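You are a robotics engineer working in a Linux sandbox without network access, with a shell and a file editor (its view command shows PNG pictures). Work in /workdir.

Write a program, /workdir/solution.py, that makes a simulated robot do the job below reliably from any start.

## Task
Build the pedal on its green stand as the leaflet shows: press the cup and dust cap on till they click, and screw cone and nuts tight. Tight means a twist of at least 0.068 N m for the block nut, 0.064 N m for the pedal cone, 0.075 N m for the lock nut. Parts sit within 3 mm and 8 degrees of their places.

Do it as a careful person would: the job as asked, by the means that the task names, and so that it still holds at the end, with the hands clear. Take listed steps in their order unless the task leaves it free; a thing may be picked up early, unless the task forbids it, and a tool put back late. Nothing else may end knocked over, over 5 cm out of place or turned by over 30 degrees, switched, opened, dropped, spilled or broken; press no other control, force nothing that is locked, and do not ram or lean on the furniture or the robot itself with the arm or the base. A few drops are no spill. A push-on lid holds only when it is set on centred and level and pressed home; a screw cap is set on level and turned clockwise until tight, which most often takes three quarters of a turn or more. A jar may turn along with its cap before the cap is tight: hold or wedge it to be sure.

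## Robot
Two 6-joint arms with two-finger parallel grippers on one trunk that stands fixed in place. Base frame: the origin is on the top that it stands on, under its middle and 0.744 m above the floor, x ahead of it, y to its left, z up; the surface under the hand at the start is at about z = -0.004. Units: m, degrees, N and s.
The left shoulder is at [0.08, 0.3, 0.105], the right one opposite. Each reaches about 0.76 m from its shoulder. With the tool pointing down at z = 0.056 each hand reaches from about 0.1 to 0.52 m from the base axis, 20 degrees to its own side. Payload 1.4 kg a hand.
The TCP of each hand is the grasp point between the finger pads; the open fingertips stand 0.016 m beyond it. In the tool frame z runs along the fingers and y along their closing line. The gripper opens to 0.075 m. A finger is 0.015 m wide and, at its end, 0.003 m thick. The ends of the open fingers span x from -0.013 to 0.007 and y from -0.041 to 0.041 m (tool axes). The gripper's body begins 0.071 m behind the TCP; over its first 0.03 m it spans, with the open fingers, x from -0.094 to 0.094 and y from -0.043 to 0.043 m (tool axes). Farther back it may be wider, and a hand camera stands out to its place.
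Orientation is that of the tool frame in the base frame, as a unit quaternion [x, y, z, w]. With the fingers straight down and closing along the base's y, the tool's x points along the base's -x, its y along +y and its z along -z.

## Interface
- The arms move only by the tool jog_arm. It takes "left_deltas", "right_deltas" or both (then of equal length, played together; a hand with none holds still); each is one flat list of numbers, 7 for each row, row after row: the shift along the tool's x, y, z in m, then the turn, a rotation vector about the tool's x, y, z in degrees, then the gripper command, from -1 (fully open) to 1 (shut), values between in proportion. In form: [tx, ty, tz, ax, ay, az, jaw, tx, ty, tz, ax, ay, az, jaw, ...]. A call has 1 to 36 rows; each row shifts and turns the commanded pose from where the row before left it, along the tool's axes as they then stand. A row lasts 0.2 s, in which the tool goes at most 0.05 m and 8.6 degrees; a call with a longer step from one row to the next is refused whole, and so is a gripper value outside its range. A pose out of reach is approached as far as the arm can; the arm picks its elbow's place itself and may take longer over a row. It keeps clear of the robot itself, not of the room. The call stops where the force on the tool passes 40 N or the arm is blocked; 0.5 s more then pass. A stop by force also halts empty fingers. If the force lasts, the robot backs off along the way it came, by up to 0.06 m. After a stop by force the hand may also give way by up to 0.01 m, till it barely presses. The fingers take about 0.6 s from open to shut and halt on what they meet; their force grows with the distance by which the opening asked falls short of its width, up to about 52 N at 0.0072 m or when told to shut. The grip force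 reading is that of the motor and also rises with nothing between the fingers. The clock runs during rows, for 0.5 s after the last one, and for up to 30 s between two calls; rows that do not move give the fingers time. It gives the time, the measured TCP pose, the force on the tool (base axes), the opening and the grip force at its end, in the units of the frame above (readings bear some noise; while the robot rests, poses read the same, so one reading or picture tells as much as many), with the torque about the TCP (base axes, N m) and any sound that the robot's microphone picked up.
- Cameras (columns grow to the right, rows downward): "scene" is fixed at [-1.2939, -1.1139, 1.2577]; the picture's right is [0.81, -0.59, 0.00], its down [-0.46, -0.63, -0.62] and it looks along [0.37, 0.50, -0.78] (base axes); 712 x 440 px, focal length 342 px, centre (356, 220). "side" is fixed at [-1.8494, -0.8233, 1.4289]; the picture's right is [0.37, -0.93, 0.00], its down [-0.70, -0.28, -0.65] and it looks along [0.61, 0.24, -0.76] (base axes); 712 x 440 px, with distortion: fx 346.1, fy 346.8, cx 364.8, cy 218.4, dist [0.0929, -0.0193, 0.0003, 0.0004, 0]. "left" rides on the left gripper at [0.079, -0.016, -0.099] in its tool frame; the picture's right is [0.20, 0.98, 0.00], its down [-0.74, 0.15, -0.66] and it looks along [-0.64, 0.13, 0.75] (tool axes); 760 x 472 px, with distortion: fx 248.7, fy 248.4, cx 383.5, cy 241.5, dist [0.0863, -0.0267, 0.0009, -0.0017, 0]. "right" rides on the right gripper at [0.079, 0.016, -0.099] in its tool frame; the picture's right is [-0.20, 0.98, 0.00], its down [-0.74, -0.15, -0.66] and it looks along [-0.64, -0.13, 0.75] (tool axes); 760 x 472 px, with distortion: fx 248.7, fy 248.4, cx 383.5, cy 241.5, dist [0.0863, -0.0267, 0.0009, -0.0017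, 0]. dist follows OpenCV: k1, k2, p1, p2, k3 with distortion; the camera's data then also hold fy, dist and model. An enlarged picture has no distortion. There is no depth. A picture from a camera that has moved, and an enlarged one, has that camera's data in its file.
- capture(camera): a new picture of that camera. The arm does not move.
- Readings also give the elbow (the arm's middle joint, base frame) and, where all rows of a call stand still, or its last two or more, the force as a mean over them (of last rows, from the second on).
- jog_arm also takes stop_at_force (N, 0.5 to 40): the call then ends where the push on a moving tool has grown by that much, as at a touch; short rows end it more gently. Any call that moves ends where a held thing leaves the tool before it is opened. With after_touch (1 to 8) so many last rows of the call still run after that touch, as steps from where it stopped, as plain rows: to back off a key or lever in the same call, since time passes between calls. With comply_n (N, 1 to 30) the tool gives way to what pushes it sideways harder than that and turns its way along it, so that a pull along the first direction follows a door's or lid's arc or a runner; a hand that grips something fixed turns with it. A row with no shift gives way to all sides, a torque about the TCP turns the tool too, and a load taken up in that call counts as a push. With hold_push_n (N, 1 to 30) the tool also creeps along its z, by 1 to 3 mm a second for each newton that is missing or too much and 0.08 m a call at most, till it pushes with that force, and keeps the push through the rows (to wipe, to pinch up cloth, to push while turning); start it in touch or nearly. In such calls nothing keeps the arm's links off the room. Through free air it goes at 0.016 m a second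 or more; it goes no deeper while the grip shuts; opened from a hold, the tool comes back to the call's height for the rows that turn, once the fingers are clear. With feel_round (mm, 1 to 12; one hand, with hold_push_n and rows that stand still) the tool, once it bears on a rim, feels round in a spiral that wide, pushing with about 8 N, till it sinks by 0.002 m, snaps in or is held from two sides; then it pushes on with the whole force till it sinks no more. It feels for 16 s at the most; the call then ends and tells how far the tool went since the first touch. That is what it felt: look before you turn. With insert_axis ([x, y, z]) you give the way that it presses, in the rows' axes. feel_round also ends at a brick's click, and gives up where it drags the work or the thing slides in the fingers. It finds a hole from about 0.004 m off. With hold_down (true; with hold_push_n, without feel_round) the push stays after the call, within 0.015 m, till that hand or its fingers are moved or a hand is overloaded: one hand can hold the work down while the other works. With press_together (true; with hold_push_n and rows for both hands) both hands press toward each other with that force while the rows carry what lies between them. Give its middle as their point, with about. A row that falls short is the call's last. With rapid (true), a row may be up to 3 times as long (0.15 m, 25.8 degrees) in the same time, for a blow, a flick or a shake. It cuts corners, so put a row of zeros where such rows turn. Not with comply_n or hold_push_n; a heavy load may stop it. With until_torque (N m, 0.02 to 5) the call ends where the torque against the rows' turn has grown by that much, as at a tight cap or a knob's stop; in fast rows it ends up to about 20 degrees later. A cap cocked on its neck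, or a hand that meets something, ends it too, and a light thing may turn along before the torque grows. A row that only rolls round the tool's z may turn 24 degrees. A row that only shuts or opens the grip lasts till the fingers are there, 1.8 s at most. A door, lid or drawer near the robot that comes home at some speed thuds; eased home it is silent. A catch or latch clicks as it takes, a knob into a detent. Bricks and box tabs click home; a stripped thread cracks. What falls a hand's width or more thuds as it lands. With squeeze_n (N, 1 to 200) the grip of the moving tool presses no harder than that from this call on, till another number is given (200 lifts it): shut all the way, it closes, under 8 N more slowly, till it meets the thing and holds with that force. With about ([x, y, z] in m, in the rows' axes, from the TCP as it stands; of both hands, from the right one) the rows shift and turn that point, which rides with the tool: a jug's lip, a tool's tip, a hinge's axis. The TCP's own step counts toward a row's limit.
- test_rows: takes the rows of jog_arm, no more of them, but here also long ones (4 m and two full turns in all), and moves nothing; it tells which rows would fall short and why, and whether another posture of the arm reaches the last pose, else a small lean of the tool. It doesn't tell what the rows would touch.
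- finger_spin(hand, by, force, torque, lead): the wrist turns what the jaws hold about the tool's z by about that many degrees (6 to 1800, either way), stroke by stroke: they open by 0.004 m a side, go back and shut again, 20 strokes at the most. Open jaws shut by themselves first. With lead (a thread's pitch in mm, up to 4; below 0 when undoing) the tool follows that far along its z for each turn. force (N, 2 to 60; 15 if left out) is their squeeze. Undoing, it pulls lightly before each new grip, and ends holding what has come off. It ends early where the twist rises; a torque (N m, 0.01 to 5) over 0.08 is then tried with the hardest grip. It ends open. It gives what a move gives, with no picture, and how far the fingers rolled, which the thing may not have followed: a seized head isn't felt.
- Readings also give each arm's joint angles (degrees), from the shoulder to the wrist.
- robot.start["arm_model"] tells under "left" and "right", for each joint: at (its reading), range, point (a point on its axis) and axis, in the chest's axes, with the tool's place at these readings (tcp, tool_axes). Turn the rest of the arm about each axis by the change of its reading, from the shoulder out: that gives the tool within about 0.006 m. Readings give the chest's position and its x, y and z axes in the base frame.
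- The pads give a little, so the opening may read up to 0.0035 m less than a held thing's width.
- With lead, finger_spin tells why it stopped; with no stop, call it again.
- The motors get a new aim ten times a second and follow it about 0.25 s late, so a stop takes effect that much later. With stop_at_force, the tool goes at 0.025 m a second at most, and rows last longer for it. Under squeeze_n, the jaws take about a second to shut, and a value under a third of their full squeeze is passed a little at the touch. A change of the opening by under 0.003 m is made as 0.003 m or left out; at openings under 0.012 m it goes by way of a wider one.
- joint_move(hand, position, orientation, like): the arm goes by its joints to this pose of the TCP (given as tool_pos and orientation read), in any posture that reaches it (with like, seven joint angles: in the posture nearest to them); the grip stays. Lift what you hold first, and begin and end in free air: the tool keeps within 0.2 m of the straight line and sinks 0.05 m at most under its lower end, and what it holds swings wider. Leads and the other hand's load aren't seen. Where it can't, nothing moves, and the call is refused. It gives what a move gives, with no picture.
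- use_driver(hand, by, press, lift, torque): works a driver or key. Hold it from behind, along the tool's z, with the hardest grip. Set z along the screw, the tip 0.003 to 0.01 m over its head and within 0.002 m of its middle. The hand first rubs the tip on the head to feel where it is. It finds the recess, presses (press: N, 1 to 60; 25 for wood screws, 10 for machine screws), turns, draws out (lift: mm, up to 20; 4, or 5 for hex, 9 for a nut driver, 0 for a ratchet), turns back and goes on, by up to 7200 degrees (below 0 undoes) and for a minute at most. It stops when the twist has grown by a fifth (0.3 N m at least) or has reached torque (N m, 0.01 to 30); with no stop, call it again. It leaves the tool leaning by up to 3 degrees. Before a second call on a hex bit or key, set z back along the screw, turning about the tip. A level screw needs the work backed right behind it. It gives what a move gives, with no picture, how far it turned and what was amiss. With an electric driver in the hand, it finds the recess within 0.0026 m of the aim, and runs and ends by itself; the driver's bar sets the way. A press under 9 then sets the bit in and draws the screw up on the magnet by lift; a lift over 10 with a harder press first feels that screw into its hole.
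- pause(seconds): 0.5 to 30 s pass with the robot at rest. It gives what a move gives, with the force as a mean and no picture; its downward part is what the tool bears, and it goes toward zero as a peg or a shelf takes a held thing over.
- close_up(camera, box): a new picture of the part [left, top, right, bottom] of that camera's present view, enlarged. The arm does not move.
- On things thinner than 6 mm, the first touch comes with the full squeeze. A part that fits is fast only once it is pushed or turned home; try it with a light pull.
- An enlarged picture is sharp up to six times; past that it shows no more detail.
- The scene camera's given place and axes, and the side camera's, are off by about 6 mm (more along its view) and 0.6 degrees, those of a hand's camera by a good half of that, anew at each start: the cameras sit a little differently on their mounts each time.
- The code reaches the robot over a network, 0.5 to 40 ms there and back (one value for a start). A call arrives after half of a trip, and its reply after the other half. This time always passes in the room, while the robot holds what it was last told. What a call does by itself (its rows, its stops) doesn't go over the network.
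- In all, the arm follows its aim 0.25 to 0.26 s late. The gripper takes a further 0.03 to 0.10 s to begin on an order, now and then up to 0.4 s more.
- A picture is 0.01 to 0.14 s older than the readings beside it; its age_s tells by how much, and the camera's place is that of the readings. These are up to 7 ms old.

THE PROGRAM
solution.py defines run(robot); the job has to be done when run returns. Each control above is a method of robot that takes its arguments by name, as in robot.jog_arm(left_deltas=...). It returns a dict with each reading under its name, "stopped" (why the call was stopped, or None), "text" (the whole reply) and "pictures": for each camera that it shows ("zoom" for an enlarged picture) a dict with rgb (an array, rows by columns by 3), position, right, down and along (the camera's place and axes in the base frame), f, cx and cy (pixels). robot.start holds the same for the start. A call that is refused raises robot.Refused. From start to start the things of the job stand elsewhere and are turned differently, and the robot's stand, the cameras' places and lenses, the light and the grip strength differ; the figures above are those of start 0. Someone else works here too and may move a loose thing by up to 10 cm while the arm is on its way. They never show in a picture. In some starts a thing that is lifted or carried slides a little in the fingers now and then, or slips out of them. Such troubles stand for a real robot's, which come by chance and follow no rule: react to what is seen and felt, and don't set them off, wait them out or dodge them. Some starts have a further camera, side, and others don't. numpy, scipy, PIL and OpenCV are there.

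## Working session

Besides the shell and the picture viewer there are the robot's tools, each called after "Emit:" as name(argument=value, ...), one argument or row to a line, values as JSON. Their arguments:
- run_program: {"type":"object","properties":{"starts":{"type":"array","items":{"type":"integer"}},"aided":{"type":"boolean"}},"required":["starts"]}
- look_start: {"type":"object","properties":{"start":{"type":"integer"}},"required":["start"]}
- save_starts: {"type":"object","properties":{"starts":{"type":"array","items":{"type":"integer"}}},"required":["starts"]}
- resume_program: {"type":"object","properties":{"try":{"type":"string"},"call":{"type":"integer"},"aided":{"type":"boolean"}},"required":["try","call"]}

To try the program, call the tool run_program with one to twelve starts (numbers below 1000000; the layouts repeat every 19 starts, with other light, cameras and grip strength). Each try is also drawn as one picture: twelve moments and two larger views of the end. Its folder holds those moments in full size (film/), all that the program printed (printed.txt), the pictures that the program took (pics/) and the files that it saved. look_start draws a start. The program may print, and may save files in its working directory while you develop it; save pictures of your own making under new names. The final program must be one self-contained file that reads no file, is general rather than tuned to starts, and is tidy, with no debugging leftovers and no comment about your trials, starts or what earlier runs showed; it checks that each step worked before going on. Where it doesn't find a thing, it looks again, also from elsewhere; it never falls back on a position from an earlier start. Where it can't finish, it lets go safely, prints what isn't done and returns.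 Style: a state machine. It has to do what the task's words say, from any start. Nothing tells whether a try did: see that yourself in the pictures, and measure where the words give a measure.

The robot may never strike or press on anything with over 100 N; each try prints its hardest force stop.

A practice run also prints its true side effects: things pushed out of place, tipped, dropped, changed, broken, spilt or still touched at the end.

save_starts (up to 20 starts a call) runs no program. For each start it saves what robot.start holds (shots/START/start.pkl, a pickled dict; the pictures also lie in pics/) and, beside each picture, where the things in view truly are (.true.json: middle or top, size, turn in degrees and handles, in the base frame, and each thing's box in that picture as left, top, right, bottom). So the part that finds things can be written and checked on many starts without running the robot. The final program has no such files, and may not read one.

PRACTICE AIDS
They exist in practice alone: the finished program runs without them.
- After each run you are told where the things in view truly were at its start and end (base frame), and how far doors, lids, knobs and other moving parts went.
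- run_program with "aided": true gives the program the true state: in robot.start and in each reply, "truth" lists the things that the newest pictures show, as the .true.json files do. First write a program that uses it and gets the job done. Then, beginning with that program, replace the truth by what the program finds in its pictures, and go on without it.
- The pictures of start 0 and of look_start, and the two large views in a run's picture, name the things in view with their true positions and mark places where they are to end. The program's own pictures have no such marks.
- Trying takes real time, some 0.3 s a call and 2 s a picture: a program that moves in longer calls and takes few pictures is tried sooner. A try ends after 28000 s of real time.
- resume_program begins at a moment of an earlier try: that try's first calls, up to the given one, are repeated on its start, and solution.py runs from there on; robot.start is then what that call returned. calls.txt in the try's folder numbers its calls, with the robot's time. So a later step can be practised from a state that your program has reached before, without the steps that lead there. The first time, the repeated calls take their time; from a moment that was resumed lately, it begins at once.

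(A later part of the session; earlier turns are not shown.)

```bash
cd /workdir; cat src/d_view.py src/e_kin.py src/f_arm.py
```

```text
from c_kit import *


# ---------------------------------------------------------------- pictures

class Camera:
    """A lens at a pose, with the bodies that stand in its way."""

    def __init__(self, picture, frame, blockers=()):
        self.frame = frame
        self.blockers = list(blockers)
        self.focal = np.array([picture["f"], picture.get("fy", picture["f"])], float)
        self.centre = np.array([picture["cx"], picture["cy"]], float) - 0.5
        self.dist = np.array(picture.get("dist", np.zeros(5)), float)
        self.size = np.array(picture["rgb"].shape[1::-1])

    @property
    def eye(self):
        return self.frame[:3, 3]

    def moved(self, frame):
        result = copy.copy(self)
        result.frame, result.blockers = frame @ self.frame, placed(self.blockers, frame)
        return result

    def project(self, points):
        local = apply(inverse(self.frame), np.atleast_2d(points))
        x, y = (local[:, :2] / np.maximum(local[:, 2:], 1e-3)).T
        k1, k2, p1, p2, _ = self.dist
        r2 = np.minimum(x * x + y * y, 3.2)
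        radial = 1 + k1 * r2 + k2 * r2 * r2
        bent = np.c_[x * radial + 2 * p1 * x * y + p2 * (r2 + 2 * x * x),
                     y * radial + 2 * p2 * x * y + p1 * (r2 + 2 * y * y)]
        return np.where((r2 < 3.2)[:, None], bent, np.c_[x, y]) * self.focal + self.centre

    def rays(self, pixels):
        seen = ((np.atleast_2d(pixels) - self.centre) / self.focal).reshape(-1, 1, 2)
        flat = cv2.undistortPoints(seen, np.eye(3), self.dist).reshape(-1, 2)
        return unit(np.c_[flat, np.ones(len(flat))]) @ self.frame[:3, :3].T

    def inside(self, pixels, border=3):
        return ((pixels > border) & (pixels < self.size - 1 - border)).all(axis=1)

    def sees(self, points, border=3):
        return self.inside(self.project(points), border) & ~hidden(points, self.eye, self.blockers, 0.4 * MM)


class View(Camera):
    """One picture and the camera that took it."""
    BINS = 12

    def __init__(self, picture, frame, blockers=()):
        super().__init__(picture, frame, blockers)
        self.rgb = picture["rgb"]
        r, g, b = cv2.split(np.log(cv2.GaussianBlur(self.rgb.astype(np.float32), (0, 0), 0.9) + 25))
        self.tone = cv2.merge([(r + g + b) / 3, 1.2 * (r - b), 1.2 * (g - (r + b) / 2)])
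        self.slope_u = cv2.Sobel(self.tone, cv2.CV_32F, 1, 0, scale=1 / 8)
        self.slope_v = cv2.Sobel(self.tone, cv2.CV_32F, 0, 1, scale=1 / 8)
        strength = np.sqrt((self.slope_u[::4, ::4] ** 2 + self.slope_v[::4, ::4] ** 2).sum(axis=2))
        self.faint = max(0.012, 2.5 * float(np.percentile(strength, 40)))
        self._maps = {}

    def sample(self, image, pixels):
        return cv2.remap(image, pixels.astype(np.float32), None, cv2.INTER_LINEAR, borderMode=cv2.BORDER_REPLICATE)

    def trace(self, points, tangents):
        """Where edge points show, and the edges' normals there."""
        pixels = self.project(points)
        along = unit(self.project(points + 0.1 * MM * tangents) - pixels)
        return pixels, np.c_[-along[:, 1], along[:, 0]]

    def outline(self, bodies):
        points, tangents = visible_edges(bodies, self.eye, self.blockers)
        keep = self.inside(self.project(points))
        return points[keep], tangents[keep]

    def nearest_edges(self, pixels, normals, reach, stride):
        """For each point, how far along its normal the likeliest edge lies, and how clear it is (0 to 1)."""
        steps = np.arange(-np.ceil(reach) - 1, np.ceil(reach) + 2)
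        grid = pixels[:, None] + steps[None, :, None] * normals[:, None]
        aside = stride * normals[:, None, ::-1] * (1, -1)  # three samples along an edge even out a thread's teeth
        su, sv = (sum(self.sample(slope, grid + k * aside) for k in (-1, 0, 1)) / 3 for slope in (self.slope_u, self.slope_v))
        nu, nv = normals[:, 0, None, None], normals[:, 1, None, None]
        across = ((su * nu + sv * nv) ** 2).sum(axis=2)
        along = ((sv * nu - su * nv) ** 2).sum(axis=2)
        clear = (across / (across + 6 * along + self.faint ** 2))[:, 1:-1]
        height = np.sqrt(across)
        before, here, after = height[:, :-2], height[:, 1:-1], height[:, 2:]
        peak = (here >= before) & (here > after)
        offset = steps[1:-1] + np.where(peak, 0.5 * (before - after) / np.minimum(before - 2 * here + after, -1e-9), 0)
        best = np.argmax(peak * clear * here ** 0.3 * np.exp(-0.7 * (offset / reach) ** 2), axis=1)
        rows = np.arange(len(pixels))
        return offset[rows, best], (peak * clear)[rows, best]

    def edge_maps(self, cell):
        """For each edge direction, how clearly such an edge shows near each cell of the picture."""
        if cell not in self._maps:
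            uu, vv, uv = ((a * b).sum(axis=2) for a, b in ((self.slope_u, self.slope_u), (self.slope_v, self.slope_v),
                                                           (self.slope_u, self.slope_v)))
            maps = []
            for angle in np.arange(self.BINS) * np.pi / self.BINS:
                c, s = float(np.cos(angle)), float(np.sin(angle))
                across = c * c * uu + s * s * vv + 2 * c * s * uv
                clear = across / (across + 6 * (uu + vv - across) + 3 * self.faint ** 2)
                clear = cv2.dilate(cv2.blur(clear, (3, 3)), np.ones((cell + 1 | 1,) * 2, np.uint8))
                maps.append(cv2.GaussianBlur(clear, (0, 0), cell / 2)[::cell, ::cell])
            self._maps[cell] = np.array(maps)
        return self._maps[cell]

    def slide(self, bodies, reach, cell, count=1):
        """The best (score, shift in pixels) pairs for the bodies' outline slid over the picture."""
        points, tangents = self.outline(bodies)
        if len(points) < 10:
            return []
        keep = np.linspace(0, len(points) - 1, min(len(points), 220)).astype(int)
        pixels, normals = self.trace(points[keep], tangents[keep])
        span = int(np.ceil(reach / cell))
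        maps = np.pad(self.edge_maps(cell), ((0, 0), (span, span + 1), (span, span + 1)), constant_values=0.1)
        bins = np.round(np.arctan2(normals[:, 1], normals[:, 0]) * self.BINS / np.pi).astype(int) % self.BINS
        weights = np.bincount(bins // 2, minlength=self.BINS)[bins // 2] ** -0.5
        total = np.zeros((2 * span + 1,) * 2, np.float32)
        for (u, v), k, weight in zip(np.round(pixels / cell).astype(int), bins, weights / weights.sum()):
            total += np.float32(weight) * maps[k, v:v + 2 * span + 1, u:u + 2 * span + 1]
        squares = np.linspace(-1, 1, 2 * span + 1, dtype=np.float32) ** 2
        total -= 0.06 * (squares[:, None] + squares)
        rows, columns = np.nonzero(total >= cv2.dilate(total, np.ones((5, 5), np.uint8)))
        order = np.argsort(-total[rows, columns])[:count]
        return [(float(total[rows[i], columns[i]]), cell * np.array([columns[i] - span, rows[i] - span])) for i in order]


@dataclass(eq=False)
class Fit:
    """A pose found in pictures: score is the share of its count edge points that show, info what they tell of it."""
    frame: np.ndarray
    score: float = 0.0
    info: np.ndarray = None
    count: int = 1
    expected: np.ndarray = None
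    doubt: np.ndarray = None
    surprise: float = 0.0

    @property
    def merit(self):
        return self.score - self.surprise / min(self.count, 120)


def fit_edges(views, bodies, frame, covariance, expected=None, reaches=(8, 5, 3, 2)):
    """Moves the bodies' frame until their outline lies on the pictures' edges; covariance is that of expected."""
    expected = frame if expected is None else expected
    prior = np.linalg.inv(covariance + 1e-14 * np.eye(6))
    info, hits = None, []
    for reach in reaches:
        back = inverse(frame)
        outlines = [(view, *view.outline(placed(bodies, frame))) for view in views]
        outlines = [(view, p, t) for view, p, t in outlines if len(p) >= 6]
        if not outlines:
            return Fit(frame)
        per_mm = np.mean([view.focal[0] * MM / norm(p.mean(axis=0) - view.eye) for view, p, _ in outlines])
        outlines = [(view, apply(back, p), t @ frame[:3, :3]) for view, p, t in outlines]
        noise = np.hypot(0.5, 0.09 * per_mm)
        reach = max(reach, 3 * noise)
        for _ in range(2):
            rows, offsets, clears = [], [], []
            for view, own_points, own_tangents in outlines:
                points = apply(frame, own_points)
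                pixels, normals = view.trace(points, own_tangents @ frame[:3, :3].T)
                offset, clear = view.nearest_edges(pixels, normals, reach, 0.3 * per_mm)
                pull = np.stack([((view.project(points + 1e-5 * axis) - pixels) * normals).sum(axis=1) * 1e5
                                 for axis in np.eye(3)], axis=1)
                rows.append(np.c_[pull, np.cross(points - frame[:3, 3], pull)])
                offsets.append(offset)
                clears.append(clear)
            rows, offset, clear = np.vstack(rows), np.concatenate(offsets), np.concatenate(clears)
            drift, step = difference(frame, expected), np.zeros(6)
            trust = min(0.5, 35 / len(offset)) / noise ** 2
            for width in (reach, 0.7 * reach, 0.5 * reach):
                weight = trust * clear ** 2 / (1 + ((offset - rows @ step) / width) ** 2) ** 2
                info = rows.T @ (rows * weight[:, None])
                step = np.linalg.solve(info + prior, rows.T @ (weight * offset) - prior @ drift)
            hits = clear * np.exp(-0.5 * ((offset - rows @ step) / (1 + noise)) ** 2)
            frame = nudged(frame, step)
    drift = difference(frame, expected)
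    return Fit(frame, float(np.mean(hits)), info, len(hits), expected, covariance, float(drift @ prior @ drift))


def swung(view, frame, anchor, shift):
    """The frame turned about the camera so that the point anchor shows shift pixels farther on."""
    before, after = unit(anchor - view.eye), view.rays(view.project(anchor) + shift)[0]
    axis = np.cross(before, after)
    return turned(frame, unit(axis) * np.arcsin(min(1.0, norm(axis))), view.eye)
from d_view import *


# ---------------------------------------------------------------- kinematics

def sweep(change):
    """About how far any part of an arm goes at most when its joints turn by change."""
    return float(np.abs(change) @ (0.45, 0.45, 0.35, 0.22, 0.17, 0.14))


def stepped(route, pace):
    """The joint angles along a route, in steps that sweep no more than pace."""
    return [angles for start, end in itertools.pairwise(route)
            for angles in np.linspace(start, end, int(np.ceil(sweep(end - start) / pace)) + 1)[1:]] or route[-1:]


class Linkage:
    """One arm's joints as the robot's model gives them. Angles in radians."""
    JOINTS = [0, 1, 3, 4, 5, 6]
    BALANCE = np.array([1, 1, 1, 0.25, 0.25, 0.25])

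    def __init__(self, start, side):
        model = start["arm_model"][side]
        chest = pose(start["chest position"], Rotation.from_matrix(np.transpose(start["chest axes"])).as_matrix())
        self.rest = np.array(model["at"])[self.JOINTS] * DEG
        self.limits = np.array(model["range"])[self.JOINTS] * DEG
        self.points = apply(chest, np.array(model["point"])[self.JOINTS])
        self.axes = unit(np.array(model["axis"])[self.JOINTS]) @ chest[:3, :3].T
        self.tool = chest @ pose(model["tcp"], Rotation.from_matrix(np.transpose(model["tool_axes"])).as_matrix())

    def chain(self, angles):
        """The tool's pose, a point on each joint's axis, and how each link has turned from its rest."""
        turns, points, shift = [np.eye(3)], np.empty((6, 3)), np.zeros(3)
        for i in range(6):
            points[i] = turns[i] @ self.points[i] + shift
            turns.append(turns[i] @ rotation(self.axes[i] * (angles[i] - self.rest[i])))
            shift = points[i] - turns[-1] @ self.points[i]
        return pose(shift, turns[-1]) @ self.tool, points, np.array(turns)

    def forward(self, angles):
        return self.chain(angles)[0]

    def jacobian(self, angles):
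        tool, points, turns = self.chain(angles)
        axes = np.einsum("ijk,ik->ij", turns[:6], self.axes)
        return tool, np.vstack([np.cross(axes, tool[:3, 3] - points).T, axes.T])

    def solve(self, goal, seed):
        """Joint angles near seed for a tool pose, whatever the joints' limits; None if the arm is too short."""
        angles = np.array(seed, float)
        for _ in range(25):
            tool, jacobian = self.jacobian(angles)
            error, jacobian = difference(goal, tool) * self.BALANCE, jacobian * self.BALANCE[:, None]
            if norm(error) < 1e-5:
                return angles
            step = np.linalg.solve(jacobian.T @ jacobian + 1e-5 * np.eye(6), jacobian.T @ error)
            angles += step * min(1.0, 0.5 / np.abs(step).max())
        return None

    def margin(self, angles):
        if angles is None:
            return -np.pi
        return float(min((angles - self.limits[:, 0]).min(), (self.limits[:, 1] - angles).min()))

    def read(self, reply, side):
        """The motors' angles, from the joint readings and the finer reading of the tool's pose together."""
        angles = np.array(reply[side + "_joint angles"])[self.JOINTS] * DEG
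        told = pose(reply[side + "_tool_pos"], Rotation.from_quat(reply[side + "_orientation"]).as_matrix())
        tool, jacobian = self.jacobian(angles)
        weight = np.repeat([1 / (0.1 * MM), 1 / (0.06 * DEG)], 3)
        jacobian = jacobian * weight[:, None]
        return angles + np.linalg.solve(jacobian.T @ jacobian + np.eye(6) / (0.06 * DEG) ** 2,
                                        jacobian.T @ (weight * difference(told, tool)))

    def bent(self, flaws, frame=HERE):
        """A copy that stands at frame and is nudged by one row of flaws at each joint and at the tool."""
        result = copy.deepcopy(self)
        for i, pivot in enumerate([*self.points, self.tool[:3, 3]]):
            frame = frame @ nudged(pose(pivot), flaws[i]) @ pose(-pivot)
            if i < 6:
                result.points[i], result.axes[i] = apply(frame, pivot), frame[:3, :3] @ self.axes[i]
        result.tool = frame @ self.tool
        return result

    def likely_flaws(self):
        """The covariance of the flaws of a light arm."""
        blocks = [spread(20 * MM, np.array([1.5, 1.5, 4]) * DEG)]
        for link, axis in zip(np.diff(self.points, axis=0), self.axes[1:]):
            blocks.append(spread(0.5 * MM, 0.6 * DEG) + block_diag(np.outer(link, link) * 0.02 ** 2,
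                                                                   np.outer(axis, axis) * (2.2 * DEG) ** 2))
        return block_diag(*blocks, spread(3 * MM, 0.5 * DEG))

    def calibrated(self, sightings):
        """The bent copy that best explains the sightings: (motor angles, true tool pose, its covariance)."""
        prior, flaws = np.linalg.inv(self.likely_flaws()), np.zeros((7, 6))
        for _ in range(5):
            linkage, normal, pull = self.bent(flaws), prior.copy(), -prior @ flaws.ravel()
            for angles, seen, covariance in sightings:
                tool, points, turns = linkage.chain(angles)
                rows = np.hstack([lever(tool[:3, 3] - pivot) @ np.kron(np.eye(2), turn)
                                  for pivot, turn in zip([*points, tool[:3, 3]], turns)])
                weighted = np.linalg.solve(covariance, rows).T
                normal += weighted @ rows
                pull += weighted @ difference(seen, tool)
            flaws = flaws + np.linalg.solve(normal, pull).reshape(7, 6)
        return self.bent(flaws)
from e_kin import *


# ---------------------------------------------------------------- one arm

class Setback(Exception):
    """A step that did not work out and may be tried again."""


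class Impasse(Setback):
    """A step for which no plan was found."""


class Arm:
    """Moves one arm to true poses, in spite of its friction and of the flaws in its readings."""
    WIDEST = 75 * MM
    HIGH = np.array([0, -20, 80, 85, 90, 0]) * DEG
    PARKED = np.array([18, -20, 80, 85, 90, 0]) * DEG
    STEP_SCATTER = np.array([0.12, 0.25, 0.25, 0.15, 0.15, 0.15]) * DEG
    SLACK = spread(0.7 * MM, 0.12 * DEG)
    STIFFNESS = np.array([80, 80, 80, 10, 10, 10])
    LIMIT_MARGIN = 2 * DEG
    MOST_LAG = 3.5 * DEG
    ROW_DECIMALS = 4  # the robot rounds each row to so many; the remainder is carried over to the next

    def __init__(self, robot, side):
        self.robot, self.side = robot, side
        self.outward = 1 if side == "left" else -1
        self.told = self.drawn = self.real = Linkage(robot.start, side)
        self.sightings = []
        self.slack = np.zeros(6)
        self.remainder = np.zeros(6)
        self.travelled = 0.0
        self.lag = np.outer([-1, 1], [0.35, 0.6, 0.8, 0.9, 0.65, 0.65]) * DEG
        self.opening = self.WIDEST
        self.part = self.twin = self.way_out = None
        self.sounds = []
        self._take(robot.start)
        self.aim, self.adrift = self.angles, True
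        self.lens = robot.start["pictures"][side]
        self.told_eye = apply(inverse(self.hand), self.lens["position"])
        axes = Rotation.from_matrix(np.transpose([self.lens[k] for k in ("right", "down", "along")])).as_matrix()
        self.mount = pose(np.array([79, -16 * self.outward, -99]) * MM, self.hand[:3, :3].T @ axes)
        self.links = [Shape(50).lathe([(radius, -radius), (radius, norm(link) / MM + radius)])
                      for radius, link in zip(LINK_RADII, np.diff(self.told.points[1:5], axis=0))]

    def _take(self, reply):
        self.reply = reply
        self.angles = self.told.read(reply, self.side)
        self.width = reply[self.side + "_gripper_width"]
        self.sounds += [str(reply["heard"])] if reply.get("heard") else []

    # where it is

    @property
    def hand(self):
        return nudged(self.real.forward(self.angles), self.slack)

    @property
    def foot(self):
        return self.real.points[0]

    def reach(self, hand, seed=None):
        """The motor angles for a true pose of the hand, or None."""
        if seed is None:
            seed = np.array([0, 20, 85, 45, 90, 0]) * DEG
            wrist = apply(hand, np.array([-44, 0, -166]) * MM)
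            seed[0] = wrap(heading(self.real.forward(seed)[:3, 3] - self.foot) - heading(wrist - self.foot))
            seed[5] = -heading(self.real.forward(seed)[:3, :3].T @ hand[:3, 0])
        angles = self.real.solve(nudged(hand, -self.slack), seed)
        return angles if self.real.margin(angles) > self.LIMIT_MARGIN else None

    def hand_bodies(self, hand, width):
        fingers = [(shape, hand @ pose(EY * side * width / 2)) for side, shape in FINGERS.items()]
        return [*fingers, (PALM, hand), (CAMERA_CASE, hand @ self.mount)]

    def load(self, hand):
        return [(self.part.shape, hand @ self.part.frame)] if self.part else []

    def link_bodies(self, angles, linkage=None):
        points = (linkage or self.real).chain(angles)[1]
        return [(shape, pose(a, upright(b - a))) for shape, a, b in zip(self.links, points[1:], points[2:])]

    def bodies(self, angles=None):
        hand, angles = (self.hand, self.angles) if angles is None else (self.real.forward(angles), angles)
        return self.hand_bodies(hand, self.width) + self.link_bodies(angles) + self.load(hand)

    def told_gap(self, angles, twin_angles, enough):
        """The gap between the arms as the robot itself reckons it. It cuts short any move that would close this gap."""
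        return clearance(*(arm.hand_bodies(arm.told.forward(at), 0)[2:] + arm.link_bodies(at, arm.told)
                           for arm, at in ((self, angles), (self.twin, twin_angles))), enough)

    def allowed_beside(self, angles, twin_postures):
        return all(self.told_gap(angles, twin_angles, 11 * MM) >= 11 * MM for twin_angles in twin_postures)

    def learn(self, angles, camera, information):
        """Takes in where the camera truly is at these motor angles; information is that of its pose."""
        to_hand = lever((camera @ inverse(self.mount))[:3, 3] - camera[:3, 3])
        covariance = to_hand @ np.linalg.inv(information + np.eye(6)) @ to_hand.T + self.SLACK
        self.sightings.append((angles, camera, covariance))
        self.recalibrate()

    def recalibrate(self):
        self.real = self.drawn.calibrated([(angles, camera @ inverse(self.mount), covariance)
                                           for angles, camera, covariance in self.sightings])
        self.slack = np.zeros(6)

    # moving

    def steps(self, path):
        """The shifts and turns, in the tool's axes, that take the commanded pose along the motor angles of path."""
        frames = [self.told.forward(angles) for angles in (self.aim, *path)]
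        return np.array([difference(inverse(a) @ b, HERE) for a, b in itertools.pairwise(frames)]) / np.repeat([1, DEG], 3)

    def allows(self, path):
        """Whether the robot would follow the path without giving way to its own body."""
        steps = self.steps(path[::-1][::len(path) // 36 + 1][::-1])
        rows = np.c_[steps, np.zeros(len(steps))].ravel().tolist()
        text = self.robot.test_rows(**{self.side + "_deltas": rows})["text"]  # DEV
        if "every row" not in text: trace("  !! test_rows", text[-200:], path[-1] / DEG)  # DEV
        return "would meet" not in text  # DEV
        return "would meet" not in self.robot.test_rows(**{self.side + "_deltas": rows})["text"]

    def command(self, aims, openings=None, **options):
        """Sends the motors through aims, a row or more for each. Tells why the call stopped early, if it did."""
        rows = []
        for aim, opening in zip(aims, [self.opening] * len(aims) if openings is None else openings):
            aim = np.clip(aim, self.told.limits[:, 0] + 0.5 * DEG, self.told.limits[:, 1] - 0.5 * DEG)
            for count in itertools.count(1):
                steps = self.steps(np.linspace(self.aim, aim, count + 1)[1:])
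                if (np.linalg.norm(steps.reshape(-1, 2, 3), axis=2) < (48 * MM, 8.3)).all():
                    break
            jaw = np.clip(1 - 2 * opening / self.WIDEST, -1, 1)
            for step in steps:
                rows.append([*(step + self.remainder).round(self.ROW_DECIMALS), jaw])
                self.remainder += step - rows[-1][:6]
            self.travelled += sweep(aim - self.aim) + 0.1 * MM
            self.aim, self.opening = aim, opening
        for first in range(0, len(rows), 36):
            deltas = {self.side + "_deltas": np.ravel(rows[first:first + 36]).tolist()}
            self._take(self.robot.jog_arm(**deltas, **options))
            if self.reply["stopped"]:
                self.twin._take(self.reply)
                for arm in (self, self.twin):
                    arm.aim, arm.adrift = arm.angles, True
                return self.reply["stopped"]
        return None

    def leading(self, path):
        """Aims that lead each joint along path by the lag that its friction causes, and each joint's last way."""
        aims, way = [], np.zeros(6)
        for before, angles in zip([self.angles, *path], path):
            way = np.clip(way + (angles - before) / (0.04 * DEG), -1, 1)
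            aims.append(angles + (self.lag[0] * (1 - way) + self.lag[1] * (1 + way)) / 2)
        return aims, way

    def drive(self, path, free=True):
        """Goes through the motor angles of path; in free air it learns the joints' lag from where it ends."""
        aims, way = self.leading(path)
        brisk = sweep(path[-1] - [self.angles, *path][-2]) > 15 * MM
        stopped = self.command(aims + aims[-1:] * (3 if brisk and free else 1))
        if stopped:
            raise Setback(f"the {self.side} arm was stopped: {stopped}")
        if free and np.abs(self.aim - self.angles).max() > self.MOST_LAG:
            self.rest()
            if np.abs(self.aim - self.angles).max() > self.MOST_LAG:
                trace("  short", self.aim / DEG, self.angles / DEG)  # DEV
                self.aim, self.adrift = self.angles, True
                raise Setback(f"the {self.side} arm has fallen short")
        lag = self.aim - self.angles
        for joint in np.nonzero(free & (np.abs(way) == 1) & (np.abs(lag) < 2.2 * DEG))[0]:
            row = int(way[joint] > 0)
            self.lag[row, joint] += np.clip(0.2 * (lag[joint] - self.lag[row, joint]), -0.07 * DEG, 0.07 * DEG)

    def line(self, start, end, seed, pace):
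        """Motor angles that take the hand straight from start to end by pace a row, or None."""
        twist, path = difference(end, start), []
        count = int(max(norm(twist[:3]), 0.15 * norm(twist[3:])) / pace) + 1
        for k in range(1, count + 1):
            path.append(self.reach(nudged(start, twist * k / count), path[-1] if path else seed))
            if path[-1] is None:
                return None
        return path

    def glide(self, hand, pace=10 * MM, free=True):
        path = self.line(self.hand, hand, self.angles, pace)
        if path is None or free and sweep(path[-1] - self.angles) > 25 * MM and not self.allows(path):
            raise Setback(f"the {self.side} arm cannot reach")
        self.drive(path, free)

    def nudge(self, hand, point, weights, free=True):
        """One small move toward a pose, by those joints that spoil least with their scatter at the point."""
        carry = weights @ lever(point - self.hand[:3, 3])
        error, effects = carry @ difference(hand, self.hand), carry @ self.real.jacobian(self.angles)[1]
        choices = []
        for used in itertools.product((0, 1), repeat=6):
            columns = effects * used
            step = np.linalg.solve(columns.T @ columns + 1e-5 * np.eye(6), columns.T @ error)
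            if any(used):
                choices.append((norm(columns @ step - error) ** 2 + norm(columns * self.STEP_SCATTER) ** 2, step))
        self.drive([self.angles + min(choices, key=lambda choice: choice[0])[1]], free)

    def miss(self, hand, point, weights):
        return norm(weights @ lever(point - self.hand[:3, 3]) @ difference(hand, self.hand))

    def settle(self, hand, point, weights, tolerance, tries=6):
        for _ in range(tries):
            if self.miss(hand, point, weights) < tolerance:
                break
            self.nudge(hand, point, weights)

    def rest(self):
        self._take(self.robot.pause(seconds=0.5))

    def let_go(self, opening):
        """Eases the joints, so that the hand does not spring aside, and opens the fingers."""
        eased = self.leading([self.angles])[0][0]
        self.command([eased] * 3, [self.opening, opening, opening])

    def back_out(self):
        """Leaves a tight place along the straight way by which the hand came in."""
        if self.way_out:
            way, end = self.way_out
            lengths = np.arange((end - self.hand[:3, 3]) @ way, 0, -4 * MM)
            path = next(filter(None, (self.line(self.hand, shifted(self.hand, length * way), self.angles, 8 * MM)
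                                      for length in lengths)), None)
            if path:
                self.drive(path, free=False)
            self.way_out = None

    def take_bearings(self):
        """In free air, makes the robot's commanded pose agree with the aim that is kept here."""
        if self.adrift:
            frame = self.told.forward(self.aim)
            with contextlib.suppress(self.robot.Refused):
                self._take(self.robot.joint_move(hand=self.side, position=frame[:3, 3].tolist(),
                                                 orientation=Rotation.from_matrix(frame[:3, :3]).as_quat().tolist(),
                                                 like=np.insert(self.aim / DEG, 2, 0).tolist()))
                self.adrift = False

    def set_opening(self, opening, **options):
        if opening != self.opening or options:
            self.command([self.aim] * 2, [opening] * 2, **options)

    def holds(self, width):
        return -4 * MM < self.width - width < 0.16 * width + 0.5 * MM

    # seeing

    def camera(self, hand=None, blockers=()):
        hand = self.hand if hand is None else hand
        return Camera(self.lens, hand @ self.mount, [*self.hand_bodies(hand, self.width)[:3], *blockers])

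    def faces(self, points):
        camera = self.camera()
        return camera.inside(camera.project(points)).any() and norm(points.mean(axis=0) - camera.eye) < 0.33

    def _picture(self, points, border):
        if points is None:
            return self.robot.capture(camera=self.side)["pictures"][self.side]
        camera = self.camera()
        pixels = np.clip(camera.project(points), 0, camera.size)
        low, high = pixels.min(axis=0), pixels.max(axis=0)
        size = camera.size * np.clip(((high - low + 2 * border) / camera.size).max(), 1 / 6, 0.7)
        corner = np.clip((low + high - size) / 2, 0, camera.size - size)
        return self.robot.close_up(camera=self.side, box=[int(v) for v in (*corner, *(corner + size))])["pictures"]["zoom"]

    def look(self, points=None, blockers=(), border=12):
        """A picture with the arm at rest, enlarged around the points if any are given."""
        for _ in range(3):
            picture = self._picture(points, border)
            if norm(apply(self.told.forward(self.angles), self.told_eye) - picture["position"]) < 0.6 * MM:
                break
            trace("   crept", (apply(self.told.forward(self.angles), self.told_eye) - picture["position"]) / MM)  # DEV
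            self.rest()
        camera = self.camera(blockers=blockers)
        return View(picture, camera.frame, camera.blockers)
```

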